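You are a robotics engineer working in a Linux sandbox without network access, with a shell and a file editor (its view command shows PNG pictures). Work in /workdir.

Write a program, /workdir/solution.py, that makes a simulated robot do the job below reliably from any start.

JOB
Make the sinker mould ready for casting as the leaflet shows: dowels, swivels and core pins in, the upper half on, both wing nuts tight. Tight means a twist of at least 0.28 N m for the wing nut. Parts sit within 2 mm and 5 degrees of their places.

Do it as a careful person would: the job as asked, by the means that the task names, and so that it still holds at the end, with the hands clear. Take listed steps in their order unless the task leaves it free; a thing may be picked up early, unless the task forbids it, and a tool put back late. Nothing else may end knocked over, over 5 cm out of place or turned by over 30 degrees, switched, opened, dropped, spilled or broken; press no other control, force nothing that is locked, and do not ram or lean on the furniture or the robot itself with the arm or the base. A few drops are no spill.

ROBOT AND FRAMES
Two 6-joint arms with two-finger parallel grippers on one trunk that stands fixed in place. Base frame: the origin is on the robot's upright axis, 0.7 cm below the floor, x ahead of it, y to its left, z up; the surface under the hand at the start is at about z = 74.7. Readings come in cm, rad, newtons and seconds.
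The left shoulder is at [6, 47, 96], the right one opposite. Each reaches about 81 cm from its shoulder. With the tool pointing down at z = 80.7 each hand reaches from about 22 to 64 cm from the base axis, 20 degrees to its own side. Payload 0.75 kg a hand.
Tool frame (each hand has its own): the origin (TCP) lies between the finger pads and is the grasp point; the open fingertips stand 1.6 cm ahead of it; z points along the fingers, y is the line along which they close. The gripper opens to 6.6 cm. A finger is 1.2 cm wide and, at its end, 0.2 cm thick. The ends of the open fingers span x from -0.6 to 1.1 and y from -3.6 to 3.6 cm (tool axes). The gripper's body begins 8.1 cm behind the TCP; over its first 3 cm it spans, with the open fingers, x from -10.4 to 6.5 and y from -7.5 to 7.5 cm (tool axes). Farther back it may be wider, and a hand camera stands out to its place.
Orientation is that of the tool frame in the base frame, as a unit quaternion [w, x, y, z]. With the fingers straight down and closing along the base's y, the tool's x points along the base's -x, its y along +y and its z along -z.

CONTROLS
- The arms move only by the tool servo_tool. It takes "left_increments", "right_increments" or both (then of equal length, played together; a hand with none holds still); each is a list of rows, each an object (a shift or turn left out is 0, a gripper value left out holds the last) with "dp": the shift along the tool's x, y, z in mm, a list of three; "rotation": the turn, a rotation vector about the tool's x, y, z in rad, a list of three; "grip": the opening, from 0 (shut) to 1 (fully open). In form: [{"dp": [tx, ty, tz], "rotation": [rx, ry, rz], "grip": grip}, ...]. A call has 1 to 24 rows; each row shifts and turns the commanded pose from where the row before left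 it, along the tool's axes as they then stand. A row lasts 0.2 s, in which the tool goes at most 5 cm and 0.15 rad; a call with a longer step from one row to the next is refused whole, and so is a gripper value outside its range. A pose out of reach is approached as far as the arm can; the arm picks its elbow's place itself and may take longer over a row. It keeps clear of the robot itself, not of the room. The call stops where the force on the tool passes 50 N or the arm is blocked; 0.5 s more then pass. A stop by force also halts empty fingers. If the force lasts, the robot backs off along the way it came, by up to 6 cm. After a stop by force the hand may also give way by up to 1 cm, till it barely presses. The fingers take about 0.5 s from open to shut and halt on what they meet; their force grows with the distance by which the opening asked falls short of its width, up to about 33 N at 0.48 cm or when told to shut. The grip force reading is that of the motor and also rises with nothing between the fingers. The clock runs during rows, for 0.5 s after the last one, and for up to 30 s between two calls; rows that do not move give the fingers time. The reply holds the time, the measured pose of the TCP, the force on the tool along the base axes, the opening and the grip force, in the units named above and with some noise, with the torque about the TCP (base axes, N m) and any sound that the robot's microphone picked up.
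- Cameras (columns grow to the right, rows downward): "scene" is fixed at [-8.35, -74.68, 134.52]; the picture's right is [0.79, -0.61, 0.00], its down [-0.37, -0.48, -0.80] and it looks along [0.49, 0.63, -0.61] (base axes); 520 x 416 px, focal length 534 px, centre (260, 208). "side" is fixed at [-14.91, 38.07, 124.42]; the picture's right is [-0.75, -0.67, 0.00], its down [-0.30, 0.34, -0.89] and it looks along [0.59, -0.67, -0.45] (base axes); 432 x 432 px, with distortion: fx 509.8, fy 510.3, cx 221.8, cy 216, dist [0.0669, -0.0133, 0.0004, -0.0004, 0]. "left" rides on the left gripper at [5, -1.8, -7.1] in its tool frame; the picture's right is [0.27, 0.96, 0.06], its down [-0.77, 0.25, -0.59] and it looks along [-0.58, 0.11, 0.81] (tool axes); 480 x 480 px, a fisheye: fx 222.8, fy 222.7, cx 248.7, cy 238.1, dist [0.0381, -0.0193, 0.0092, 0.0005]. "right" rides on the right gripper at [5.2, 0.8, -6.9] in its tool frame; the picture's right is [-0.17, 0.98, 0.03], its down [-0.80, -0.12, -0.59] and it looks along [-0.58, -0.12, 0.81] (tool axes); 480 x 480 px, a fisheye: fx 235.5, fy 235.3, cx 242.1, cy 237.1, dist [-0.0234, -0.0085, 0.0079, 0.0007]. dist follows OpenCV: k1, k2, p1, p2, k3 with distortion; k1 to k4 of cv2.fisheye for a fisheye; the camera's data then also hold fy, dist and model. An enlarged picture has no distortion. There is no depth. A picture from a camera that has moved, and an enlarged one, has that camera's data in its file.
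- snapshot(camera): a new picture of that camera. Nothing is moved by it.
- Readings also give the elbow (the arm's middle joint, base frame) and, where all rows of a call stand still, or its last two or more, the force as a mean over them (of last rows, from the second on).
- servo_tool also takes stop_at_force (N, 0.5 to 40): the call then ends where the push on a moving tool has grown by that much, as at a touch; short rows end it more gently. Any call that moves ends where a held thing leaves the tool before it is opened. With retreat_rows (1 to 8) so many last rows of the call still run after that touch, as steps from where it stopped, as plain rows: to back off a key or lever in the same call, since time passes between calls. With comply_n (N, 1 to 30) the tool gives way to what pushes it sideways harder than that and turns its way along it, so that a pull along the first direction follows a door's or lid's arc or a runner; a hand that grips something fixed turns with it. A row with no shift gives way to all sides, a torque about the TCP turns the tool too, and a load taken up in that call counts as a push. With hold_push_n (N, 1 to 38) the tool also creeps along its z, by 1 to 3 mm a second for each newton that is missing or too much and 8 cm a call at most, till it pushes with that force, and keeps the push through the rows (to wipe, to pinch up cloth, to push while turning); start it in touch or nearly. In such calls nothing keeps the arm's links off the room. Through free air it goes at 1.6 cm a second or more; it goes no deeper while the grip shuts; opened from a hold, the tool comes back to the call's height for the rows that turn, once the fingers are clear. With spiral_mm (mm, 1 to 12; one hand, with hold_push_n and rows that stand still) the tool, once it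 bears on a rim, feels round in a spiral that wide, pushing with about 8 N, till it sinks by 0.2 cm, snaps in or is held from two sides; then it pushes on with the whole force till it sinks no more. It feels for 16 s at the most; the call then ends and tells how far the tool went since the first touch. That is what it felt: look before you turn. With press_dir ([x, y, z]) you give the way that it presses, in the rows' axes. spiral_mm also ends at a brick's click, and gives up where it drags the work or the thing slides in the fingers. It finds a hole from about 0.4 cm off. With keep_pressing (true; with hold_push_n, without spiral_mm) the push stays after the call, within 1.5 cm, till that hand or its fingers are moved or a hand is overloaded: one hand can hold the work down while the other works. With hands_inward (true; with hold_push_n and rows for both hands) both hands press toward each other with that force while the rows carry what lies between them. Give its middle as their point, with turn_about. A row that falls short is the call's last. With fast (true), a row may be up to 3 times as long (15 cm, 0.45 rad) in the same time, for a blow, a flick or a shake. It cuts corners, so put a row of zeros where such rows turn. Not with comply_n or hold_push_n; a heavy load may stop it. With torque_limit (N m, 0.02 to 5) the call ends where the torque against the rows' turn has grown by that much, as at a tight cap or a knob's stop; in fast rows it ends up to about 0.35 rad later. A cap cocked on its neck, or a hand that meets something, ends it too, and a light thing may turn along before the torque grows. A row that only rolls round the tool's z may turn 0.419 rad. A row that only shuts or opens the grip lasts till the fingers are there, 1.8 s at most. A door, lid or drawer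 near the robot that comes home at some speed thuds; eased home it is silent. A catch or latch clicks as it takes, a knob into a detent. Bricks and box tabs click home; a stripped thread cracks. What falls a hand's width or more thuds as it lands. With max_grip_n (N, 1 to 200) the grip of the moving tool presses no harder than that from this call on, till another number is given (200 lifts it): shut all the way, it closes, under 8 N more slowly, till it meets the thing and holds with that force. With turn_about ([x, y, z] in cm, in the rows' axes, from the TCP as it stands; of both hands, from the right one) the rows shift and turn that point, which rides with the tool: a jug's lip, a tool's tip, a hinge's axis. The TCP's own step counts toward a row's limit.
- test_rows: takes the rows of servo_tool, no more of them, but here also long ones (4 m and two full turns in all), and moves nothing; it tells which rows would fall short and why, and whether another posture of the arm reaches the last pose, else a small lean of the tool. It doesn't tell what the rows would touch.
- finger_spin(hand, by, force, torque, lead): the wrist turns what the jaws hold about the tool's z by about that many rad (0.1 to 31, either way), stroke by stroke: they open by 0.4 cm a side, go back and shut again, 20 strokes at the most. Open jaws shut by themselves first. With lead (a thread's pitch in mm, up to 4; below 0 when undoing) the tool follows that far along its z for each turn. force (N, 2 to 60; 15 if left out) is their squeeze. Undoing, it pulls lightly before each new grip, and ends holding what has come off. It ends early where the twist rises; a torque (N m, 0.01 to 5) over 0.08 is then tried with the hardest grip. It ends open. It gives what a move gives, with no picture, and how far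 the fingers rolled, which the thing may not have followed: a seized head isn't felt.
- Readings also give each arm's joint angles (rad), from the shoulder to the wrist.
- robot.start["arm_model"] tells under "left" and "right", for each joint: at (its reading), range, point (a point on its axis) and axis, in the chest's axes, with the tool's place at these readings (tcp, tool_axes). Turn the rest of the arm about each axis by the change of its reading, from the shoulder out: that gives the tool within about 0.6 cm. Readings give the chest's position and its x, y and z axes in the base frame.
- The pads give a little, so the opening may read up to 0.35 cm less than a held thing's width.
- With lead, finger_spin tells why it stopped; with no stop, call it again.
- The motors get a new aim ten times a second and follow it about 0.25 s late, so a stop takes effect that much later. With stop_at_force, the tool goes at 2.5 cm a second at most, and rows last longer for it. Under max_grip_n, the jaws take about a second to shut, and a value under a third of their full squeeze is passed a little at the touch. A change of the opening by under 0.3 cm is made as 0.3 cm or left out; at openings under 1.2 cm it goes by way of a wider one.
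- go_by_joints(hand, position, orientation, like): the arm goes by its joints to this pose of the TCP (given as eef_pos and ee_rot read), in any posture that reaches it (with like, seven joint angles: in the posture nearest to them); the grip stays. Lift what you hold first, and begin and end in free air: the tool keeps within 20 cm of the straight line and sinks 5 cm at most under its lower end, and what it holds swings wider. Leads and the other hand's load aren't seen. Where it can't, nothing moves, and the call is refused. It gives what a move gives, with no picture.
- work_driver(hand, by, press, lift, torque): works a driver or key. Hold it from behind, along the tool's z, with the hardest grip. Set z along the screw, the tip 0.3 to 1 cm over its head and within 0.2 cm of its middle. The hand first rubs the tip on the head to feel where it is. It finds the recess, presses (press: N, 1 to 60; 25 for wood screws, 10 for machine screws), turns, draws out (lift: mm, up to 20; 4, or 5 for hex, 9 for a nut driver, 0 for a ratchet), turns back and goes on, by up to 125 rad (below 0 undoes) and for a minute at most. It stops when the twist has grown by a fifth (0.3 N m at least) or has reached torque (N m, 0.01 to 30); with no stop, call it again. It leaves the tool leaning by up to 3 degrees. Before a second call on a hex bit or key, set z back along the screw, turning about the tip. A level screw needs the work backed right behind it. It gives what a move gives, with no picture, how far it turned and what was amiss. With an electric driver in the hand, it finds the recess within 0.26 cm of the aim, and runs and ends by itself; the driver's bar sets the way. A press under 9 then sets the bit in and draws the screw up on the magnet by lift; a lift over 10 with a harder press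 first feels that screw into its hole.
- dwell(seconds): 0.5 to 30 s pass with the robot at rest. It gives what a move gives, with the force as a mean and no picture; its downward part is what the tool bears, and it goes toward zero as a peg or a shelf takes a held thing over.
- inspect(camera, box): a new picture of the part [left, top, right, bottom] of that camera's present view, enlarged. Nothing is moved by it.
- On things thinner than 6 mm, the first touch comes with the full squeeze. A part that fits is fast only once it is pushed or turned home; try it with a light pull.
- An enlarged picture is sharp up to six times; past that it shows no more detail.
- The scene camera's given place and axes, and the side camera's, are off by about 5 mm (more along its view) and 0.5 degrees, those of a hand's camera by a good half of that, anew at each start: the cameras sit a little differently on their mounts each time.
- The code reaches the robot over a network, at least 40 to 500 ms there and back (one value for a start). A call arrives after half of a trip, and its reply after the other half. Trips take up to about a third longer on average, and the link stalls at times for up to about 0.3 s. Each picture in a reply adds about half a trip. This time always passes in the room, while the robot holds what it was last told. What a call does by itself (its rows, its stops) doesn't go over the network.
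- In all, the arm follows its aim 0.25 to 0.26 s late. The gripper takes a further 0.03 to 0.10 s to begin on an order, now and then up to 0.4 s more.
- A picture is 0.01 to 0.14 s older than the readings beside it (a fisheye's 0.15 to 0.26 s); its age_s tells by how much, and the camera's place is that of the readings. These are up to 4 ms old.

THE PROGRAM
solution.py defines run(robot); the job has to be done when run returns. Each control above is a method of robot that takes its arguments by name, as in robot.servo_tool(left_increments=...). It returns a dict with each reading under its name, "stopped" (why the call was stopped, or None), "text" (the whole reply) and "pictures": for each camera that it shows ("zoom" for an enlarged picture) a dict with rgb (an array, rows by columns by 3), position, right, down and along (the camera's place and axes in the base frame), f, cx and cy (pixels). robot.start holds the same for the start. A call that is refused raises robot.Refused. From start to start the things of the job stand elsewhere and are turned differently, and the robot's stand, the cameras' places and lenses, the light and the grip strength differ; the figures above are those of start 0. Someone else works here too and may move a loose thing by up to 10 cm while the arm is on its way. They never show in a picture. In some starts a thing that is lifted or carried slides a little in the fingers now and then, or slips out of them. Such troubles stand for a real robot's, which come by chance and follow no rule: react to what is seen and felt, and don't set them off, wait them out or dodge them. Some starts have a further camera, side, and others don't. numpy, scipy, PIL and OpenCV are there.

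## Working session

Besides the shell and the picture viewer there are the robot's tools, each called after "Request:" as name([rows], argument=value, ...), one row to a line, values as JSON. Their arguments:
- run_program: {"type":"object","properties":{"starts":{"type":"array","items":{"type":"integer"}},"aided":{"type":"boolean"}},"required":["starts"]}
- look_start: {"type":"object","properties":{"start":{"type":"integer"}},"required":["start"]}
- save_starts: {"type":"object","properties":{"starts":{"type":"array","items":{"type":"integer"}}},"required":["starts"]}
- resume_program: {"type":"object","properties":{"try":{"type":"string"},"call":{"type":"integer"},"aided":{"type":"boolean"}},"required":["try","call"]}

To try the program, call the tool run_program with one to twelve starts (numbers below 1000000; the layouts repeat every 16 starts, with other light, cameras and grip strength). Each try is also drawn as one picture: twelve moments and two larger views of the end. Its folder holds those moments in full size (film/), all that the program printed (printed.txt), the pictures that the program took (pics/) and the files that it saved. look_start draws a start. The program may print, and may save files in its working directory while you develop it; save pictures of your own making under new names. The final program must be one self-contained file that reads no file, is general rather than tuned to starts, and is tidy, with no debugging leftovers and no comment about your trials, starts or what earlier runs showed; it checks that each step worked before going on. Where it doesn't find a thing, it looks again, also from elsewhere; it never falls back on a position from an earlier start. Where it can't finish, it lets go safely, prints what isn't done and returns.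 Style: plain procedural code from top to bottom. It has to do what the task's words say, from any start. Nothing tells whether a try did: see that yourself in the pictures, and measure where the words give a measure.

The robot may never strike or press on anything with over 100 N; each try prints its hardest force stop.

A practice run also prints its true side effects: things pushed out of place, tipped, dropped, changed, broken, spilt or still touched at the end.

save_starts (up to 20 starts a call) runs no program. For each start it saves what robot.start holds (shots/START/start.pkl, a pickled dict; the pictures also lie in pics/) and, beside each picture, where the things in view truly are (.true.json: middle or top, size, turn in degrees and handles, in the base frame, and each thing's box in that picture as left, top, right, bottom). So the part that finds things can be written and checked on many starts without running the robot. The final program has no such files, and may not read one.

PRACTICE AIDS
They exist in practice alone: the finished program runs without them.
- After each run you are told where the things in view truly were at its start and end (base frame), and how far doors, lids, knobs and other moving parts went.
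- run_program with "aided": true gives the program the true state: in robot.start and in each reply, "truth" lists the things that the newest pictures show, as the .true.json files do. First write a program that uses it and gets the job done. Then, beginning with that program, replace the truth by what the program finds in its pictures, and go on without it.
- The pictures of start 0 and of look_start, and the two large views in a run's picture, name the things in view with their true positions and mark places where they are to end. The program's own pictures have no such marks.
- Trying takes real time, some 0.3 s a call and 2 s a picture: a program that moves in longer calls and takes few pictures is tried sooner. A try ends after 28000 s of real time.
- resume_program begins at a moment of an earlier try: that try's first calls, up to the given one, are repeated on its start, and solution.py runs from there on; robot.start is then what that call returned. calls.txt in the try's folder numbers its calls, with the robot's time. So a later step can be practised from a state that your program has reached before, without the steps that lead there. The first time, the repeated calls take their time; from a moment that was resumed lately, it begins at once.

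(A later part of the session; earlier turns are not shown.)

```bash
cd /workdir && cat src/f_calib.py src/g_kinds.py src/h_survey.py
```

```text
# ---------------------------------------------------------------- finding the mould and calibrating the arms on it

MOULD_CORNERS = np.r_[grid([-11.6, 11.6], [-5.8, 3.2], [PLATE]), grid([-9.8, 9.8], [-2.8, 2.8], [0])]
PARKED = np.array([0, -.3, 2.1, 0, 1.2, 0])
SIGHT = unit(np.array([-.12, 0, 1]))                    # a line of sight that the fingers leave free, in tool axes


def viewpoints(arm, target, distances):
    """Joint readings from which the hand camera sees the target, and how slanted each view is."""
    choices = grid(np.radians(np.arange(0, 61, 10)), np.radians(np.arange(0, 360, 20)),
                   np.radians(np.arange(0, 360, 30)), distances)
    slant, bearing, roll, distance = choices.T
    poses = (frame(target) @ spin(2, bearing) @ spin(1, slant) @ frame(distance[:, None] * UP) @ spin(2, roll - bearing)
             @ spin(1, np.pi - np.arcsin(SIGHT[0])) @ frame(-arm.mount[:3, 3]))
    joints = solve(arm, poses)
    good = (leeway(joints) > .05) & ((poses[:, 1, 3] < 3) | bool(world.leaflet))
    good[good] = headroom(arm, joints[good]) > 2.5
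    return joints[good], slant[good]


def go_look(arm, target, distance, slanted=0.):
    """Bring the hand camera to about this distance from the target, by as small a move as may be."""
    joints, slant = viewpoints(arm, target, [distance])
    if not len(joints):
        return False
    make_way(arm)
    arm.opening = JAW
    travel(arm, joints[np.argmin(abs(slant - slanted) + .15 * norm(joints - joints_now(arm), axis=1))], 1)
    return True


def park(arm):
    if abs(joints_now(arm) - PARKED).max() > .1:
        travel(arm, PARKED)


def make_way(arm):
    """Take the other arm aside."""
    for other in world.arms:
        if other is not arm:
            park(other)


def outward(arm, point):
    """The level vector from the shoulder to a point."""
    return (point - apply(arm.base, arm.shoulder)) * [1, 1, 0]


def arms_for(point):
    """Both arms, the nearer one first."""
    return sorted(world.arms, key=lambda arm: norm(outward(arm, point)))


def spot_mould(view, turns, radius):
    """Pose of the lower half in a picture, searched round the origin; None if it does not show."""
    poses = [frame(-view.pose[:3, 3] * farther) @ spin(2, turn)
             for farther in (0, -.05, .05, -.1, .1) for turn in np.radians(turns)]
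    pose, share = spot(view, mould_outline, poses, radius, .25, [3, 3, 3, .2, .2, .2], 5)
    return pose if share > .72 else None


def find_mould():
    """Look over the bench until the lower half shows, and make it the working frame."""
    between = np.mean([tool_now(arm)[1, 3] for arm in world.arms])
    for ahead, aside in ((48, 0), (48, -18), (48, 18), (36, 0), (58, 0), (48, -36), (48, 36)):
        target = frame([ahead, between + aside, 77], [0, 0, -np.pi / 2])
        for arm in world.arms:
            arm.base = inv(target)
        arm = arms_for(np.zeros(3))[0]
        if go_look(arm, np.zeros(3), 36):
            view = look(arm, grid([-24, 24], [-15, 15], [0]))
            pose = spot_mould(view, np.arange(-40, 41, 4), 16)
            if pose is not None:
                world.base = inv(target @ frame(pose[:3, 3], UP * yaw_of(pose)))
                for arm in world.arms:
                    arm.base = world.base
                return
    raise Trouble('the lower half is nowhere to be seen')


def set_errors(values):
    """Take on these errors of the parts' size and of each arm, given in units of how large they tend to be."""
    world.errors, world.size = values, 1 + .06 * values[0]
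    for arm, own in zip(world.arms, values[1:].reshape(2, 18)):
        arm.zero = own[:6] * [.02, .012, .012, .05, .03, .05]
        arm.mount_error = frame(own[6:9] * .3, own[9:12] * .006)
        arm.base = frame(own[12:15] * 3, own[15:] * [.006, .006, .1]) @ world.base


def fit_errors():
    """Find the errors that best explain all sightings of the lower half."""
    def misfit(values):
        set_errors(values)
        parts = [values]
        for arm in world.arms:
            if arm.sightings:
                joints, mounts, seen = (np.array(column) for column in zip(*arm.sightings))
                seen[:, :3, 3] *= world.size
                poses = tool_at(arm, joints) @ mounts @ arm.mount_error @ seen
                miss = np.c_[poses[:, :3, 3] / .04, rotvec(poses) / .003]
                parts.append((miss / (1 + (miss ** 2).sum(1, keepdims=True) / 25) ** .25).ravel())
        return np.concatenate(parts)
    set_errors(least_squares(misfit, world.errors, method='lm', max_nfev=500, ftol=1e-4).x)


def add_sighting(arm, view, pose):
    seen = inv(view.pose) @ pose
    seen[:3, 3] /= world.size
    arm.sightings.append((joints_now(arm), inv(forward(arm, joints_now(arm))) @ view.read, seen))
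    fit_errors()


def calibrate(arm):
    """Look at the lower half from postures that differ as much as they can."""
    make_way(arm)
    visited = [joints_now(arm)]
    while len(arm.sightings) < 11:
        if len(visited) > 22:
            raise Trouble(f'the {arm.hand} hand camera does not make out the lower half')
        known = len(arm.sightings) > 2
        joints, slant = viewpoints(arm, np.array([0, -1, 0]), [17, 23, 30, 38] if known else [30, 38])
        novelty = norm((joints[:, None] - visited) * [3, 2, 1.5, 1.5, 1.5, .6], axis=2).min(1)
        visited.append(joints[np.argmax(np.minimum(novelty, 9 if known else .8) - slant ** 2
                                        - .1 * norm(joints - visited[-1], axis=1))])
        travel(arm, visited[-1], 2)
        view = look(arm, MOULD_CORNERS * world.size, 6 if known else 25)
        pose = spot_mould(view, [0] if known else np.arange(-9, 10, 3), 3 if known else 8)
        if pose is not None:
            print('sight', arm.hand, offset(np.eye(4), pose).round(3), round(world.size, 4))  #DEV
            add_sighting(arm, view, pose)


def find_leaflet():
    """Note where the leaflet leans behind the mould, to keep the hands off it and its pictures out of the search."""
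    target = np.array([0., 10, 0])
    arm = next(arm for arm in arms_for(target) if go_look(arm, target, 38, .45))
    view = look(arm, grid([-34, 34], [2, 24], [BENCH]))
    pose, share = max((spot(view, leaflet_outline, frame([x, 13, BENCH * world.size]) @ spin(2, np.radians(np.arange(-24, 25, 1.5))),
                            8, .3, [3, 3, .01, .01, .001, .2]) for x in (-8, 8)), key=lambda found: found[1])
    print('leaflet', pose[:2, 3], yaw_of(pose), share)  #DEV
    if share > .6:
        world.leaflet = [pose]


def begin(robot):
    world.__dict__.clear()
    world.__dict__.update(robot=robot, reply=robot.start, size=1., errors=np.zeros(37), leaflet=[], parts=[], failed=[],
                          arms=[make_arm(robot.start, hand) for hand in ('left', 'right')])


# ---------------------------------------------------------------- the parts, their seats and the ways to hold them

TILTS = np.radians(np.arange(-48, 49, 6))


def grips(width, opening, low, high, cost=0., places=((0, 0),), yaws=(0,), lying=np.eye(4)):
    """Ways to pinch a part from above at these places, with the tool turned by these yaws and tilted about its
    closing line.  The fingertips reach down to `low`, and the part of the pads under `high` is centred on the place."""
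    pad, found = finger(0, 0, np.linspace(0, 2, 21), 6), []
    for tilt in TILTS:
        points = apply(spin(1, np.pi + tilt), pad)
        lift = low * world.size - points[:, 2].min()
        tool = frame([-points[points[:, 2] + lift < high * world.size, 0].mean(), 0, lift]) @ spin(1, np.pi + tilt)
        found += [(lying @ frame([x * world.size, y * world.size, 0], UP * np.radians(yaw)) @ tool,
                   width * world.size, min(opening * world.size, JAW), cost + tilt ** 2) for x, y in places for yaw in yaws]
    return found


def headings(span, step):
    return spin(2, np.radians(np.arange(0, span, step)))


def make_kind(name, outline, solids, holds, turns, rests, seats, drop=0., lean=.1, cell=.08):
    """`turns` map the part onto itself and `rests` are the ways it lies on a level top.  The hand has to fit with the
    part `drop` above its seat, and its closing line may slope by `lean`."""
    def sized(pose):
        return frame(pose[:3, 3] * world.size, rotvec(pose))
    poses, widths, openings, costs = map(np.array, zip(*holds))
    return SimpleNamespace(name=name, outline=outline, solids=[solid * world.size for solid in solids], grips=poses,
                           widths=widths, openings=openings, costs=costs, turns=turns, drop=drop * world.size, lean=lean,
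                           cell=cell, rests=[sized(rest) for rest in rests], seats=[sized(frame(seat)) for seat in seats])


def make_kinds():
    same, half, steps = np.eye(4), spin(2, np.pi), headings(360, 15)
    world.dowel = make_kind(
        'dowel', dowel_outline, DOWEL,
        grips(.78, 1.8, .3, 1.3) + grips(.78, 1.8, -.28, .1, 1, [(.8, 0)], lying=spin(1, -np.pi / 2)),
        np.r_[steps, spin(0, np.pi) @ steps], [frame(UP * 1.5), *raised(headings(180, 10) @ spin(1, np.pi / 2), .39)],
        [[-7.3, 1.9, 0], [7.3, 1.9, 0]], drop=.5)
    world.swivel = make_kind(
        'swivel', swivel_outline, BARREL + [grid([-.63, .63], [-2.2, 2.2], [-.1, .1])],
        grips(.87, 1.9, -.33, .1, yaws=[90]) + grips(4.39, 5.3, -.33, .1, .3)
        + grips(1.27, 2, -.33, .1, 2, [(0, 1.56)], [55, 72, 90, 108, 125]),
        np.array([same, half, spin(0, np.pi), spin(1, np.pi)]), raised(headings(180, 7.5), .435),
        [[x, -1.91, 0] for x in (0, -5.8, 5.8)], drop=.38)
    world.pin = make_kind(
        'core pin', pin_outline, PIN,
        grips(1.4, 2.4, -.5, .1, yaws=[-90, 90]) + grips(1.4, 2, -.22, .1, .6, [(0, 0), (0, -1), (0, 1)], [-90, 90])
        + grips(.3, .8, -.35, .1, 3, [(0, 2.8)], [-90, 90]),
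        spin(1, np.radians([0, -7, 7, -14, 14, -20, 20])), raised(headings(360, 5), .7),
        [[x, -4.39, 0] for x in (-2.9, 2.9)], lean=.36)
    world.lid = make_kind(
        'upper half', lid_outline, [grid([-9.8, 9.8], [-2.8, 2.8], [0, LID])],
        [hold for x in (0, -1, 1, -2, 2) for hold in grips(5.6, 8, .45, LID, .8 * abs(x), [(x, 0)], [0, 180])],
        same[None], headings(360, 4), [[0, 0, 0]], cell=.2)
    world.nut = make_kind(
        'wing nut', nut_outline, NUT,
        grips(1.65, 2.6, .15, .6) + grips(1.47, 2.2, .62, .9, .8) + grips(3.76, 4.7, 1, 1.9, .3)
        + grips(1.65, 3.3, .15, .6, 2, yaws=[-40, -22, 22, 40]) + grips(.34, 1.3, 1.1, 1.8, 2.5, [(1.4, 0)], [0, 180])
        + grips(.34, 1.8, 1.2, 1.8, 3, [(1.4, 0)], [-40, -22, 22, 40, 140, 158, 202, 220]),
        np.array([same, half]), headings(180, 7.5), [[x, 0, STUD_TOP] for x in (-8.5, 8.5)])
    world.kinds = [world.dowel, world.swivel, world.pin, world.lid, world.nut]


# ---------------------------------------------------------------- finding the parts

def floor(point):
    """The height of what a part lies on at this point."""
    x, y = abs(point[0]) / world.size, point[1] / world.size
    if x < 9.8 and abs(y) < 2.8:
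        return LID * world.size * any(part.kind is world.lid and part.seat is not None for part in world.parts)
    return world.size * (PLATE if x < 11.6 and -5.8 < y < 3.2 else BENCH)


def ring(centre, radius):
    return arc(centre, radius, radius, 16)[:, :3]


def missing(kind):
    return len(kind.seats) - sum(part.kind is kind for part in world.parts)


def forget(part):
    world.parts = [other for other in world.parts if other is not part]


def hide_known(view, but=None):
    for pose in world.leaflet:
        cover(view, apply(pose, LEAFLET))
    for part in world.parts:
        for solid in part.kind.solids if part is not but else []:
            cover(view, apply(part.pose, solid))


def turned_in_place(pose, degrees):
    return np.array([nudged(pose, np.r_[0, 0, 0, UP * angle]) for angle in np.radians(degrees)])


def spot_part(view, kind, pose, radius):
    upright = kind is world.dowel and abs(pose[2, 2]) > .7
    return spot(view, kind.outline, turned_in_place(pose, [0] if upright else [0, -4, 4]), radius, kind.cell,
                [1, 1, .1, .01, .01, .01 if upright else .2])


def still_there(arm, part, radius, needed=.5):
    """Look at a part where it should lie, and note its exact pose."""
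    pose, share = spot_part(look(arm, corners(part.kind, part.pose, radius)), part.kind, part.pose, radius)
    print(' seen', part.kind.name, pose[:3, 3], offset(part.pose, pose), round(share, 2))  #DEV
    if share > needed:
        part.pose = pose
    return share > needed


def likely_poses(view, kind, centre, on_top):
    """Where a picture seems to show a part of this kind, the likeliest first."""
    ticks, matches = [0] if kind is world.lid else [-6, -2, 2, 6], []
    for place in centre + grid(ticks, ticks, [0]):
        place[2] = floor(place) if on_top else min(floor(place), PLATE * world.size)
        if kind is world.lid or (abs(edge_field(*top_view(view, place, 20, .2))) > .45).sum() > 8:
            for score, pose in search(view, kind.outline, frame(place) @ kind.rests, 9.6 / len(ticks), kind.cell)[:3]:
                level = floor(pose[:3, 3]) if on_top else min(floor(pose[:3, 3]), PLATE * world.size)
                pose[:3, 3] = cast(view, pose[:3, 3], pose[2, 3] + level - place[2])
                matches.append((score, pose))
    return [pose for score, pose in sorted(matches, key=lambda match: -match[0])[:12] if score > .27]


def scan(arm, centre, on_top):
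    """Find the missing parts within 8 cm of this point; on top of the mould too, if asked."""
    view = look(arm, ring(centre, 14))
    if not on_top:
        cover(view, MOULD_CORNERS[4:] * world.size)
    for kind in (world.lid, world.pin, world.nut, world.swivel, world.dowel):
        hide_known(view)
        checked = []
        for guess in likely_poses(view, kind, centre, on_top) if missing(kind) else []:
            pose, share = spot_part(view, kind, guess, .5)
            if missing(kind) and share > .55 and all(norm(offset(pose, other)) > .6 for other in checked):
                checked.append(pose)
                part = SimpleNamespace(kind=kind, pose=pose, seat=None)
                print('candidate', kind.name, round(share, 2))  #DEV
                if still_there(arm, part, .8, .62):
                    world.parts.append(part)
                    hide_known(view)


def survey(near, on_top):
    """Look over the bench, from this point outward, until no part is missing; a second time from the side."""
    centres = grid(np.arange(-80, 81, 16), np.arange(-48, 49, 16), [0]) + [*near[:2], BENCH * world.size]
    centres = [centre for centre in centres if abs(centre[0]) < 48 and -36 < centre[1] < 18]
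    for slanted in (0, .5):
        for centre in sorted(centres, key=lambda centre: norm(centre - near)):
            if not any(missing(kind) for kind in world.kinds):
                return
            arm = next((arm for arm in arms_for(centre) if go_look(arm, centre, 28, slanted)), None)
            if arm:
                scan(arm, centre, on_top)


def bare_bench():
    """A map, in cells of 0.25 cm, of how far each place in front of the mould is from anything but bare bench."""
    bare = np.zeros((481, 481), bool)
    places = grid(np.arange(-240, 241), np.arange(-240, 241), [0]).reshape(481, 481, 3) * .25
    for centre in apply(world.base, grid([36], [-20, 0, 20], [0])) * [1, 1, 0]:
        target = centre + UP * BENCH * world.size
        arm = next(arm for arm in arms_for(target) if go_look(arm, target, 30))
        image, valid = top_view(look(arm, ring(target, 16)), UP * BENCH * world.size, 240, .25)
        valid &= norm(places - centre, axis=2) < 17
        hue = image / image.mean(2, keepdims=True)
        bench = np.median(hue[valid & (norm(places - centre, axis=2) < 8)], axis=0)
        bare |= valid & (abs(edge_field(image, valid)) < .5) & (abs(hue - bench).max(2) < .07)
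    return cv2.distanceTransform(bare.astype(np.uint8), cv2.DIST_L2, 3) * .25
```

```bash
cd /workdir && cat src/i_plan.py src/j_hands.py
```

```text
# ---------------------------------------------------------------- choosing arm, grip and way

def obstacles(arm, but, bench=True):
    """Boxes round the bench, the lower half and all parts but one."""
    fixed = [([-11.6, -5.8, -9], [11.6, 3.2, PLATE]), ([-9.8, -2.8, -9], [9.8, 2.8, 0])]
    fixed += [([-99, -99, -9], [99, 99, BENCH])] * bench
    for end in (-1, 1):
        fixed += [([2.9 * end - .49, -5.4, -9], [2.9 * end + .49, -3.8, -.74]),
                  ([8.5 * end - .38, -.38, -9], [8.5 * end + .38, .38, STUD_TOP])]
    return (walls(arm) + [box(np.eye(4), *np.multiply(ends, world.size)) for ends in fixed]
            + [box(part.pose, solid.min(0), solid.max(0)) for part in world.parts if part is not but
               for solid in part.kind.solids])


def effort(arm, part, poses, openings):
    """How awkward each tool pose at this part is; infinite where it is out of reach or the hand does not fit."""
    costs, good = np.full(len(poses), np.inf), (poses[:, 2, 2] < -.4) & (abs(poses[:, 2, 1]) < part.kind.lean)
    if good.any():
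        good[good] = np.minimum(leeway(solve(arm, poses[good])), leeway(solve(arm, raised(poses[good], 4)))) > 0
    if good.any():
        poses, boxes = poses[good], obstacles(arm, part)
        joints, body = solve(arm, raised(poses, 2)), distances(swept(poses, BODY), boxes).min(1)
        fingers = np.hstack([swept(poses @ frame(np.outer(np.minimum(openings[good], JAW), [0, side / 2, 0])),
                                   finger(0, side, (0, .5, 1, 1.5, 2.1, 2.8, 3.6, 4.5, 6), 3)) for side in (-1, 1)])
        near = [other for other in boxes if distances(poses[0, :3, 3], [other]) < 7]
        costs[good] = (4 * np.maximum(1.05 - joints[:, 2], 0) ** 2 + 40 * np.maximum(joints[:, 1] - 1.03, 0) ** 2
                       + .3 * np.maximum(abs(joints[:, 5]) - 2.3, 0)
                       + sum(1.5 * (norm(poses - failed, axis=(1, 2)) < .8) for failed in world.failed)
                       + 2 * np.maximum(.6 - distances(fingers + .7 * UP, near).min(1), 0) ** 2 + np.maximum(1 - body, 0)
                       + np.where(np.minimum(distances(fingers, near).min(1), body - .2) > -.04, 0, np.inf))
    return costs


def stations(arm, part, poses, holds, openings, twist=0.):
    """For each hold, the effort and the tool pose of the easiest way to have the part at one of these poses, with
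    room to turn it on by `twist`."""
    tools, costs = None, 0
    for angle in sorted({twist, 0}, key=abs, reverse=True):
        tools = (np.array(poses)[:, None] @ spin(2, angle) @ part.kind.turns).reshape(-1, 1, 4, 4) @ holds
        costs = np.maximum(costs, effort(arm, part, tools.reshape(-1, 4, 4), np.tile(openings, len(tools))))
    costs = costs.reshape(tools.shape[:2])
    return costs.min(0), tools[costs.argmin(0), np.arange(len(holds))]


def seat_stations(arm, part, seat, holds, widths):
    if part.kind is world.nut:
        return stations(arm, part, seat @ headings(180, 15), holds, widths + .5, -FIRST_TURN)
    return stations(arm, part, [raised(seat, part.kind.drop)], holds, widths + .5)


def footprint(kind):
    points = np.vstack(kind.solids)
    return grid(*np.linspace(points.min(0), points.max(0), 15).T[:2], [0])


def draw_in(arm, part, pose):
    """The upper half is too heavy to lift far from the shoulder.  Gives the effort of first drawing it nearer over
    the bench, and the best direction for that."""
    away = outward(arm, pose[:3, 3])
    excess = norm(away) - 54 / world.size
    if part.kind is not world.lid or excess < -4:
        return 0., -unit(away)
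    options = []
    for angle in np.radians([0, -20, 20, -40, 40, -55, 55]):
        way, length = apply(spin(2, angle), -unit(away)), (excess + 4) / np.cos(angle)
        points = apply(pose, footprint(part.kind) + .3 * UP) + np.linspace(.2, 1, 5)[:, None, None] * length * way
        room = distances(points, obstacles(arm, part, bench=False)).min()
        options.append((.15 * length + min(length / 4, 1) * (np.clip(1.2 - room, 0, 1.2) + 3 * (room < 0)), way))
    return min(options, key=lambda option: option[0])


def free_poses(part):
    """Poses on bare spots of the bench, where a part can be put down to be taken anew."""
    kind, room, poses = part.kind, bare_bench(), []
    spots = grid(np.arange(-12, 13, 2), np.arange(-12, 13, 2), [0])
    mould = [box(np.eye(4), [-12.5, -7, -9], [12.5, 99, 9]), *walls(world.arms[0])]
    for wanted in apply(world.base, [[30, 0, 0], [31, 11, 0], [31, -11, 0], [36, 22, 0], [36, -22, 0]]):
        for heading in headings(1 if kind is world.dowel else 360, 30):
            options = frame(spots + [*wanted[:2], BENCH * world.size]) @ heading @ kind.rests[0]
            points = swept(options, footprint(kind))
            cells = np.clip(points * 4 + 240.5, 0, 480).astype(int)
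            clear = np.minimum(room[cells[..., 0], cells[..., 1]], distances(points, mould)).min(1)
            best = np.argmax(8 * np.minimum(clear, 2.8) - norm(spots, axis=1))
            if clear[best] > 1.4:
                poses.append(options[best])
    return poses


def taking(part, pose):
    """Efforts and tool poses, by arm and grip, for having a part that lies at this pose, and the efforts of lifting it."""
    costs, tools = map(np.array, zip(*(stations(arm, part, [pose], part.kind.grips, part.kind.openings) for arm in world.arms)))
    return costs, tools, costs + part.kind.costs + [[draw_in(arm, part, pose)[0]] for arm in world.arms]


def seating(part, seat):
    """Efforts and tool poses, by arm and grip, for having a part at its seat."""
    return map(np.array, zip(*(seat_stations(arm, part, seat, part.kind.grips, part.kind.widths) for arm in world.arms)))


def plan(part, seat, aside=False):
    """The first leg of the easiest way to the seat, which may lead over bare spots where the part is taken anew."""
    kind = part.kind
    _, starts, lifting = taking(part, part.pose)
    ahead, ends = (column[None] for column in seating(part, seat))
    if lifting.min() < np.inf and (aside or (lifting + ahead).min() > lifting.min() + RELAY):
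        putting, tools, again = map(np.array, zip(*(taking(part, pose) for pose in free_poses(part) or [part.pose])))
        final, ends = ahead, np.r_[ends, tools]
        for _ in range(2):
            ahead = np.r_[final, putting + RELAY + (again + ahead.min(0)).min((1, 2))[:, None, None]]
        ahead[0] += np.inf if aside else 0
    totals = lifting + ahead
    if totals.min() == np.inf:
        raise Trouble(f'no hand can bring the {kind.name} to its place')
    end, side, grip = np.unravel_index(totals.argmin(), totals.shape)
    print('PLAN', kind.name, world.arms[side].hand, totals.min().round(2), 'final' if end == 0 else 'relay', kind.widths[grip].round(2), solve(world.arms[side], starts[side, grip]).round(2), solve(world.arms[side], ends[end, side, grip]).round(2), ends[end, side, grip][:2, 3].round(1))  #DEV
    return SimpleNamespace(arm=world.arms[side], hold=kind.grips[grip], width=kind.widths[grip], opening=kind.openings[grip],
                           start=starts[side, grip], end=ends[end, side, grip], final=end == 0)


def pair_up(kind):
    """The loose part and the empty seat to do next, such that the others are left easy too."""
    parts = [part for part in world.parts if part.kind is kind and part.seat is None]
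    seats = [seat for seat in kind.seats if not any(part.seat is seat for part in world.parts)]
    at_seats = [next(seating(parts[0], seat)) for seat in seats]
    costs = np.minimum([[(lifting + cost).min() for cost in at_seats]
                        for lifting in (taking(part, part.pose)[2] for part in parts)], 4)
    row, column = min(zip(*linear_sum_assignment(costs)), key=lambda pair: costs[pair])
    return parts[row], seats[column]


# ---------------------------------------------------------------- taking a part and carrying it

def backed(tool, distance):
    """The tool pose drawn back upward, in the plane of its pads."""
    return frame(unit(UP - tool[:3, 1] * tool[2, 1]) * distance) @ tool


def lift(arm, height):
    goal = backed(tool_now(arm), height)
    for _ in range(3):
        if tool_now(arm)[2, 3] < goal[2, 3] - .3 * height:
            glide(arm, goal, rest=1)


def heave(arm, way):
    """Raise the upper half.  The stretched arm can hold and lower it but not lift it, so it is drawn nearer until it
    comes up, and is then taken so high that the rest of the way is downhill for the shoulder."""
    start = tool_now(arm)[2, 3]
    arm.tare = -5 * world.size ** 3
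    for attempt in range(14):
        arm.lead = np.array([0, -.024, -.008, 0, 0, 0])
        glide(arm, frame(.8 * UP + 1.5 * min(attempt, 1) * way) @ tool_now(arm), rest=1)
        print('  heave', tool_now(arm)[2, 3] - start, arm.aim - joints_now(arm))  #DEV
        if tool_now(arm)[2, 3] > start + (1.3 if attempt else .7):
            away = outward(arm, tool_now(arm)[:3, 3])
            high = frame(-np.clip(norm(away) / 2 - 20, 0, 4) * unit(away)) @ tool_now(arm)
            high[2, 3] = start + 10
            glide(arm, high, rest=1)
            return
    raise Trouble('the upper half does not come up')


def pick(part, leg):
    arm, kind, relation = leg.arm, part.kind, inv(part.pose) @ leg.start
    make_way(arm)
    arm.opening = JAW
    travel(arm, solve(arm, backed(leg.start, 5)), 1)
    there = still_there(arm, part, 1.5)
    if there:
        glide(arm, backed(part.pose @ relation, 2.4), rest=1)
        there = still_there(arm, part, .6, .4)
    if not there:
        forget(part)
        raise Trouble(f'the {kind.name} is not where it was')
    tool = part.pose @ relation
    set_jaws(arm, leg.opening)
    settle(arm, backed(tool, 2.2), .15, .5, .03, .03, tries=6)
    glide(arm, backed(tool, .1), 1)
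    settle(arm, tool, .09, .08, tries=8)
    error = inv(tool) @ tool_now(arm)
    if norm(error[:3, 3]) < .5:
        set_jaws(arm, 0)
    print(' gripped', gap_now(arm), round(leg.width, 2), error[:3, 3], offset(tool, tool_now(arm)))  #DEV
    if arm.opening or not max(.05, leg.width - .4) < gap_now(arm) < leg.width + .3:
        world.failed.append(leg.start)
        raise Trouble(f'the fingers missed the {kind.name}')
    arm.held, arm.focus = part, inv(leg.hold @ frame(error[:3, 3] * [1, 0, 1], rotvec(error) * [0, 1, 0]))
    if kind is world.lid:
        heave(arm, draw_in(arm, part, part.pose)[1])
    else:
        lift(arm, 4)
    check_hold(arm)


def held_pose(arm):
    return tool_now(arm) @ arm.focus


def check_hold(arm):
    """Look how the part sits in the fingers; it may have slid in them."""
    kind, tool = arm.held.kind, tool_now(arm)
    if gap_now(arm) < .05:
        raise Trouble(f'the {kind.name} has slipped out')
    view = look(arm, corners(kind, held_pose(arm), .6))
    found = []
    for x, z, tilt in grid([0, -.22, .22], [0, -.3, .3], [0, -.2, .2]):
        slid = nudged(arm.focus, np.array([x, 0, z, 0, tilt * (.25 if kind is world.lid else 1), 0]))
        pose, share = fit([view], kind.outline, tool @ slid, [.15, .05, .1, .1, .15, .1], (16, 12, 8, 5, 3, 3), tool)
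        found.append((share - .06 * bool(found), inv(tool) @ pose))
        if found[0][0] > .88:
            break
    share, focus = max(found, key=lambda option: option[0])
    print(' held', offset(arm.focus, focus), round(found[0][0], 2), round(share, 2), gap_now(arm), bearing(arm))  #DEV
    if share < .35:
        raise Trouble(f'the {kind.name} sits badly in the fingers')
    arm.focus = focus


def mould_here(arm):
    """Where the mould shows from the arm's present posture."""
    view = look(arm, MOULD_CORNERS[4:] * world.size)
    for solid in arm.held.kind.solids if arm.held else []:
        cover(view, apply(held_pose(arm), solid))
    pose, share = fit([view], closed_outline if floor(UP) else mould_outline, np.eye(4), [.15, .15, .1, .005, .005, .005],
                      (8, 5, 3, 2, 2))
    print(' mould', offset(np.eye(4), pose), round(share, 2))  #DEV
    return pose if share > .6 else np.eye(4)


def carry(arm, pose, pace=1.5):
    glide(arm, pose @ inv(arm.focus), pace)


def let_go(arm, wider):
    arm.held.pose, arm.held, arm.tare = held_pose(arm), None, 0.
    set_jaws(arm, gap_now(arm) + wider)
    lift(arm, 3.5)


def set_down(arm, pose):
    """Put the held part on the bench."""
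    part = arm.held
    travel(arm, solve(arm, raised(pose, 3) @ inv(arm.focus)), 1)
    check_hold(arm)
    carry(arm, raised(pose, .6))
    carry(arm, raised(pose, -.05), .3)
    settle(arm, raised(pose, -.03), .5, .08, .04, .1, arm.focus, 5)
    let_go(arm, 1.2)
    part.pose = frame(offset(pose, part.pose)[:3] * [1, 1, 0]) @ pose
```

```bash
cd /workdir && cat src/k_put.py src/l_main.py devrun.py devtail.py x6.py show.py
```

```text
# ---------------------------------------------------------------- putting each kind of part in its place

def leaning(arm, point, tip, bend):
    """A pose for `tip` at this point, with the tool leaning outward just enough to leave the elbow bent."""
    away = outward(arm, point)
    for tilt in np.radians(np.arange(4, 50, 2)):
        pose = frame(point) @ spin(2, np.arctan2(away[1], away[0])) @ spin(1, np.pi - tilt)
        if solve(arm, raised(pose, 2) @ inv(tip))[2] > bend and solve(arm, pose @ inv(tip))[1] < 1.85 - bend:
            break
    return pose


def feel_in(arm, goal, focus):
    """Lower `focus` into the mouth of a hole or onto a stud, feeling round for it if need be."""
    glide(arm, raised(goal, .6) @ inv(focus))
    settle(arm, raised(goal, .3), .07, .2, .02, .1, focus)
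    glide(arm, raised(goal, -.25) @ inv(focus), .4)
    for radius in (0, .2, .3, .45):
        if radius:
            angles = np.linspace(0, 2 * np.pi, 25)
            petals = radius * np.sin(2 * angles) * np.exp(1j * (angles + 8 * radius))
            rub(arm, frame(np.c_[petals.real, petals.imag, 0 * angles]) @ goal, 1.5, focus)
        if press(arm, raised(goal, -.25), 6, focus)[2, 3] < goal[2, 3] - .22:
            return
    raise Trouble(f'the {arm.held.kind.name} does not go in')


def push_home(arm, top):
    """Push a dowel down with the shut fingertips.  Tells whether it is home."""
    tip = frame([.8, 0, TIP])
    aim = leaning(arm, top, tip, .82)
    arm.opening = 0
    travel(arm, solve(arm, raised(aim, 1.5) @ inv(tip)))
    settle(arm, raised(aim, .5), .07, .2, .03, .1, tip)
    glide(arm, raised(aim, -.2) @ inv(tip), .4)
    home = False
    for force in (8, 20, 28, 34, 39, 42, 42):
        before = tool_now(arm) @ tip
        aim[2, 3] = before[2, 3] - .1
        now = press(arm, aim, force, tip)
        above = now[2, 3] - DOWEL_TOP * world.size
        if norm(offset(now, aim)[:2]) > .6 or above < -.4:
            break
        home = bearing(arm) > 15 and above < (.05 if force < 42 else .15)
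        if home and before[2, 3] - now[2, 3] < .04:
            break
    ease(arm)
    lift(arm, 3)
    return home


def dowel_top(arm, hole, height):
    """Look where the top of a dowel that stands in its hole is."""
    view = look(arm, grid([-1, 1], [-1, 1], [0, 3]) + hole)
    pose, share = max((fit([view], seated_dowel_outline, frame(hole + UP * (height + change - 1.5 * world.size)),
                           [.06, .06, .3, .01, .01, .01], (16, 12, 8, 5, 3, 3)) for change in np.arange(-.6, 1.1, .2)),
                      key=lambda found: found[1])
    print(' top', apply(pose, UP * 1.5 * world.size) - hole, round(height, 2), round(share, 2))  #DEV
    return apply(pose, UP * 1.5 * world.size) if share > .3 else None


def put_dowel(arm, goal):
    part, end = arm.held, arm.focus @ frame(-UP * 1.5 * world.size * np.sign(goal[2, 2]))
    feel_in(arm, goal, end)
    for force in (14, 20):
        depth = press(arm, raised(goal, (tool_now(arm) @ end)[2, 3] - .1), force, end)[2, 3]
        if depth < -1:
            break
    ease(arm)
    let_go(arm, 1)
    for _ in range(4):
        set_jaws(arm, 4)
        top = dowel_top(arm, goal[:3, 3], max(depth + 3 * world.size, 1.8))
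        if top is None:
            break
        if push_home(arm, top):
            return
    forget(part)
    raise Trouble('the dowel is not home')


def lay_in(arm, goal):
    """Lay a swivel or a core pin into its groove."""
    part, drop = arm.held, arm.held.kind.drop
    aim = frame([0, -.04, 0]) @ goal if part.kind is world.pin else goal
    carry(arm, raised(aim, 1))
    settle(arm, raised(aim, .75), .07, .15, .02, .012, arm.focus)
    carry(arm, raised(aim, .6 * drop), .4)
    settle(arm, raised(aim, .05 + drop), .08, .1, .03, .02, arm.focus, 6)
    let_go(arm, .7)
    set_jaws(arm, JAW)
    if not sits(arm, part, goal):
        raise Trouble(f'the {part.kind.name} does not sit in its groove')


def sits(arm, part, goal):
    """Look whether a part sits at its place.  One that is not to be seen near it is forgotten."""
    kind = part.kind
    view = look(arm, corners(kind, goal, .6))
    part.pose, share = max((fit([view], kind.outline, frame(shift) @ goal, [.2, .3, .1, .05, .1, .1])
                            for shift in grid([0], [0, -.15, .15, -.3, .3], [0])), key=lambda found: found[1])
    error = offset(goal, part.pose)
    print(' sits', kind.name, error, round(share, 2))  #DEV
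    if share < .35:
        forget(part)
    return share > .35 and norm(error[:3] * [1, 1, .6]) < .19 and norm(error[[3, 5]]) < .08


def put_lid(arm, goal):
    """Lower the upper half over studs and dowels.  Where it comes to rest on them, rub it to and fro until it drops."""
    part, top = arm.held, STUD_TOP * world.size
    arm.tare += bearing(arm)
    carry(arm, raised(goal, top + .8))
    check_hold(arm)
    settle(arm, raised(goal, top + .3), .07, .25, .008, .005, arm.focus, 8)
    rubs = 0
    for _ in range(30):
        height = held_pose(arm)[2, 3]
        carry(arm, raised(goal, height - .5), .3)
        print('  down', offset(goal, held_pose(arm)), F(arm))  #DEV
        if bearing(arm) > 3.5 and held_pose(arm)[2, 3] > height - .25:
            height = held_pose(arm)[2, 3]
            if height < .25:
                break
            stroke = apply(spin(2, np.pi / 2 * rubs + np.pi / 4 * (rubs // 2)), [.3 + .02 * rubs, 0, 0])
            rub(arm, frame(np.outer([1, -1, 1, -1, 0], stroke)) @ raised(goal, height), 3, arm.focus)
            check_hold(arm)
            rubs += 1
    ease(arm)
    let_go(arm, 1.5)
    if not sits(arm, part, goal):
        raise Trouble('the upper half is not down')


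def put_nut(arm, goal):
    part = arm.held
    feel_in(arm, goal, arm.focus)
    turn = raised(goal, held_pose(arm)[2, 3] - goal[2, 3]) @ spin(2, -np.linspace(0, 2 * FIRST_TURN, 17))
    reachable = np.minimum.accumulate(effort(arm, part, raised(turn, .4) @ inv(arm.focus), np.full(17, gap_now(arm) + .6)) < 2)
    rub(arm, turn[:max(8, reachable.sum())], 2, arm.focus, 1)
    ease(arm)
    let_go(arm, 1)
    tighten(part, goal[:3, 3])


def see_nut(arm, part, stud):
    """Look how a wing nut stands on its stud."""
    place = [*stud[:2], part.pose[2, 3]]
    view = look(arm, grid([-2.2, 2.2], [-2.2, 2.2], [-.5, 2.3]) + place)
    pose, share = spot(view, nut_outline, frame(place) @ headings(180, 6), .4, .08, [.06, .06, .3, .01, .01, .2])
    print(' nut', pose[:3, 3] - [*stud[:2], 0], round(np.degrees(yaw_of(pose))), round(share, 2))  #DEV
    if share > .45:
        part.pose = frame([*stud[:2], max((pose[2, 3] + place[2]) / 2, LID * world.size)], UP * yaw_of(pose))
    return share > .45


def twist_now(arm, stud):
    """The torque with which the hand turns about this stud, clockwise from above."""
    force, moment = (arm.base[:3, :3] @ world.reply[arm.hand + name] for name in ('_wrist_force', '_moment'))
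    return (moment + np.cross(tool_now(arm)[:3, 3] - stud, force) / 100)[2]


def tighten(part, stud):
    """Run a wing nut down, half a turn a stroke, with the jaws loosely astride its wings, so that the tool may lean."""
    arm, hub = arms_for(stud)[0], frame([0, 0, TIP - .4])
    aim = leaning(arm, stud + UP, hub, .65)

    def posture(height):
        joints = solve(arm, raised(aim, part.pose[2, 3] + 1.1 * world.size + height - aim[2, 3]) @ inv(hub))
        return np.r_[joints[:5], joints_now(arm)[5]]

    make_way(arm)
    arm.opening = 2.15 * world.size
    travel(arm, posture(2.6), 1)
    for _ in range(30):
        if not see_nut(arm, part, stud):
            roll(arm, -np.sign(joints_now(arm)[5]))
            if not see_nut(arm, part, stud):
                forget(part)
                raise Trouble('the wing nut is not on its stud')
        wing, angle = tool_now(arm)[:3, :3].T @ part.pose[:3, 0], joints_now(arm)[5]
        start = (angle + arm.sign * np.arctan2(wing[1], wing[0]) + 2.9) % np.pi - 2.9
        roll(arm, start - angle)
        follow(arm, np.array([posture(1.3), posture(0)]), 1)
        settle(arm, tool_at(arm, posture(0)) @ hub, .25, .22, .05, .2, hub, 5)
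        resists = roll(arm, 2.9 - start, torque_limit=.2) or twist_now(arm, stud) > .2
        print('  rolled', round(start, 2), joints_now(arm)[5], offset(tool_at(arm, posture(0)) @ hub, tool_now(arm) @ hub)[:3], F(arm), gap_now(arm))  #DEV
        while resists and twist_now(arm, stud) < TIGHT and arm.aim[5] < 2.85:
            roll(arm, .15, .05)
            print('  twist', joints_now(arm)[5], offset(tool_at(arm, posture(0)) @ hub, tool_now(arm) @ hub)[:3], F(arm), round(twist_now(arm, stud), 2), gap_now(arm))  #DEV
        tight = twist_now(arm, stud) >= TIGHT
        roll(arm, -.7)
        follow(arm, np.array([posture(1.3), posture(2.6)]), 1.5, 1)
        if tight and part.pose[2, 3] < LID * world.size + .25:
            return
        part.pose[2, 3] -= .06
    raise Trouble('the wing nut does not come tight')


# ---------------------------------------------------------------- the job

def recover():
    """After a mishap: take off any push, put back what is still held and get the hands clear."""
    for arm in world.arms:
        part, arm.held = arm.held, None
        if part or tool_now(arm)[2, 3] < 8:
            ease(arm)
            if part and gap_now(arm) > .05:
                lift(arm, 3)
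                arm.held = part
                try:
                    set_down(arm, part.pose)
                except Trouble:
                    arm.held = None
            elif part:
                world.last_seen = tool_now(arm)[:3, 3]
                forget(part)
            arm.tare = 0.
            set_jaws(arm, gap_now(arm) + 1)
            lift(arm, 4)


def bring(part, seat, aside=False):
    """Take a part to its seat, or one leg of the way there."""
    kind, leg = part.kind, plan(part, seat, aside)
    arm, world.last_seen = leg.arm, part.pose[:3, 3]
    pick(part, leg)
    goal = leg.end @ inv(leg.hold)
    if not leg.final:
        set_down(arm, goal)
        return
    goal, world.last_seen = raised(goal, -kind.drop), seat[:3, 3]
    put, height = {'dowel': (put_dowel, 4), 'upper half': (put_lid, 6), 'wing nut': (put_nut, 2.5)}.get(kind.name, (lay_in, 3))
    travel(arm, solve(arm, raised(goal, height) @ inv(arm.focus)), 1)
    check_hold(arm)
    put(arm, goal if kind is world.lid else mould_here(arm) @ goal)
    part.seat, part.pose = seat, part.pose if kind is world.nut else seat


def hemmed_in(kind):
    """A part for a later step that would be hard to take once this kind is in place."""
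    loose = [part for part in world.parts if part.seat is None and part.kind is not kind and norm(part.pose[:2, 3]) < 25]
    now = [taking(part, part.pose)[2].min() for part in loose]
    real = world.parts
    world.parts = [part for part in real if part.kind is not kind] + [SimpleNamespace(kind=kind, pose=seat) for seat in kind.seats]
    later = [taking(part, part.pose)[2].min() for part in loose]
    world.parts = real
    return next((part for part, before, after in zip(loose, now, later) if after > before + 2), None)


def fill(kind):
    """Put all parts of one kind in place."""
    for _ in range(8 + 4 * len(kind.seats)):
        if sum(part.kind is kind and part.seat is not None for part in world.parts) == len(kind.seats):
            return
        checkpoint(kind.name[:3])  #DEV
        try:
            if missing(kind):
                survey(world.last_seen, True)
            if not any(part.kind is kind and part.seat is None for part in world.parts):
                break
            hemmed = hemmed_in(kind)
            if hemmed:
                bring(hemmed, hemmed.kind.seats[0], aside=True)
            else:
                bring(*pair_up(kind))
        except Trouble as trouble:
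            print('TROUBLE', trouble)  #DEV
            recover()
    raise Trouble(f'not every {kind.name} is in place')


def prepare():
    find_mould()
    for arm in sorted(world.arms, key=lambda arm: norm(tool_now(arm)[:3, 3])):
        calibrate(arm)
    make_kinds()
    find_leaflet()
    world.last_seen = np.array([6., -6, 0])
    checkpoint('cal')  #DEV
    survey(world.last_seen, False)


def run(robot):
    begin(robot)
    try:
        prepare()
        for kind in world.kinds:
            fill(kind)
        print('The mould is ready for casting.')
    except Trouble as trouble:
        print('Not done:', trouble)
    for arm in world.arms:
        arm.opening = JAW
        park(arm)

# ---- development wrapper
import sys as _sys; _sys.path.insert(0,'/workdir')
import dev as _dev, pickle as _pk, time as _time
np.set_printoptions(precision=3,suppress=True,linewidth=200)
cv2.setNumThreads(1)
_look=look
def look(arm,points,margin=0.):
    v=_look(arm,points,margin); v.n=world.robot.n
    world.robot.note(view=v.n,pose=v.pose,size=world.size,hand=arm.hand,tool=tool_now(arm),gap=gap_now(arm),base=arm.base,by=_sys._getframe(1).f_code.co_name,tag=getattr(world,'tag',None))
    return v
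def state():
    d={k:v for k,v in world.__dict__.items() if k not in ('robot','reply','kinds','dowel','swivel','pin','lid','nut','parts')}
    d['saved']=[dict(p.__dict__,kind=p.kind.name,seat=None if p.seat is None else [s is p.seat for s in p.kind.seats].index(True)) for p in world.parts]
    d['arms']=[SimpleNamespace(**dict(a.__dict__,held=None if a.held is None else [p is a.held for p in world.parts].index(True))) for a in world.arms]
    d['n0']=world.robot.n+getattr(world,"n0",0); d['mark']=world.reply['time_s'],world.reply['left_eef_pos'],world.reply['right_eef_pos']
    return d
def checkpoint(name):
    _pk.dump(state(),open(f'ck_{world.robot.n+getattr(world,"n0",0)}_{name}.pkl','wb'))
def true_frame():
    A,B=[inv(a.base) for a in world.arms]
    return frame((A[:3,3]+B[:3,3])/2,UP*np.mean([yaw_of(inv(a.base)) for a in world.arms]))
def truth0():
    import lib0,json,glob
    i=world.layout if hasattr(world,"layout") else lib0.which(world.robot); seen={}
    for f in glob.glob(f'/workdir/shots/{i}/pics/*.true.json'):
        for t in json.load(open(f))['things']: seen[t['name'],tuple(t['centre'])]=t
    W=true_frame(); W[2,3]=min(t['foot_top_z'][0] for t in seen.values())+2.8*world.size
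    return [(t['name'],inv(W)@frame(t['centre'],UP*np.radians(t['yaw']))) for t in seen.values()]
_print=print
def print(*a):
    if str(a[0]).startswith(('The mould','Not done')): _print(*a)
    _print(f'[{world.robot.n+getattr(world,"n0",0)}]' if hasattr(world,'robot') else '',*a,file=open('out.txt','a'))
def restore(robot,run=None):
    import glob
    best=[]
    for f in glob.glob('/workdir/runs/%s*/ck_*.pkl'%(run or '')):
        d=_pk.load(open(f,'rb'))
        if 'mark' in d: best.append((abs(np.subtract(d['mark'][1:],[robot.start['left_eef_pos'],robot.start['right_eef_pos']])).max()+.02*abs(d['mark'][0]-robot.start['time_s']),f,d))
    e,f,d=min(best,key=lambda b:b[0]); assert e<.6,(e,f)
    world.__dict__.update(d,robot=robot,reply=robot.start); world.layout=int(f.split('_start')[1].split('/')[0])%16; print('restored',f,round(e,2))
    make_kinds(); world.parts=[SimpleNamespace(**dict(p,kind=[k for k in world.kinds if k.name==p['kind']][0])) for p in d['saved']]
    for p in world.parts: p.seat=None if p.seat is None else p.kind.seats[p.seat]
    for a in world.arms: a.held=None if a.held is None else world.parts[a.held]
_fit=fit
def fit(views,outline,*a,**k):
    r=_fit(views,outline,*a,**k)
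    if _sys._getframe(1).f_code.co_name not in ('spot','<listcomp>'): world.robot.note(fit=views[-1].n,outline=outline.__name__,pose=r[0],share=r[1])
    return r
_spot=spot
def spot(view,outline,*a,**k):
    r=_spot(view,outline,*a,**k); world.robot.note(fit=view.n,outline=outline.__name__,pose=r[0],share=r[1]); return r
def F(arm): return np.r_[world.reply[arm.hand+'_wrist_force'],world.reply[arm.hand+'_moment']]
def tau(arm):
    J=jacobian(arm,np.eye(4)); J[:3]/=100; R=arm.base[:3,:3]; f=F(arm); return J.T@np.r_[R@f[:3],R@f[3:]]
def rep(arm,t):
    T=tool_now(arm); print(t,'r %.1f z %.2f'%(norm((T[:3,3]-apply(arm.base,arm.shoulder))[:2]),T[2,3]),joints_now(arm),'aim-q',((arm.aim-joints_now(arm))*1000).round(),'tau',tau(arm).round(2),F(arm)[:3],gap_now(arm))

_run=run
def run(robot):
    import traceback; t=_time.time()
    try: _run(_dev.Rec(robot))
    except Exception: print(traceback.format_exc()); _print('CRASH',traceback.format_exc()[-300:])
    print('real',round(_time.time()-t),'cpu',round(_time.process_time()))
def run(robot):
    begin(robot); prepare(); checkpoint('sur')
    for p in world.parts: print('PART',p.kind.name,p.pose[:3,3],round(np.degrees(yaw_of(p.pose))))
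    _print([missing(k) for k in world.kinds])
    np.save('room.npy',bare_bench().astype(np.float16))
"""show.py run [from [to]] : montage of looks with fitted outlines"""
from dv import *
def show(run,lo=0,hi=9999,cols=5,size=400,only=None):
    L=dev.load(run); fits={}
    for e in L:
        if e[1]=='note' and 'fit' in e[2]: fits.setdefault(e[2]['fit'],[]).append(e[2])
    ims=[]; first=open(run+"/out.txt").readline(); n0=int(first[1:first.index("]")]) if "restored" in first else 0
    for x in views(run):
        if lo<=x.n+n0<=hi and (not only or x.by in only):
            v=V(x); f=sorted(fits.get(x.n,[]),key=lambda f:-f['share'])[:2]
            ims.append(draw(v,[(getattr(sol,g['outline']),g['pose']) for g in f if g['share']>0],text=f"{x.n+n0} {x.hand[0]} {x.by} "+' '.join('%.2f'%g['share'] for g in f)))
    mont(ims[:20],'tmp/a.png',cols,size)
if __name__=='__main__':
    a=sys.argv; show(glob.glob('runs/'+a[1])[0],*map(int,a[2:6]),only=a[6:])
```

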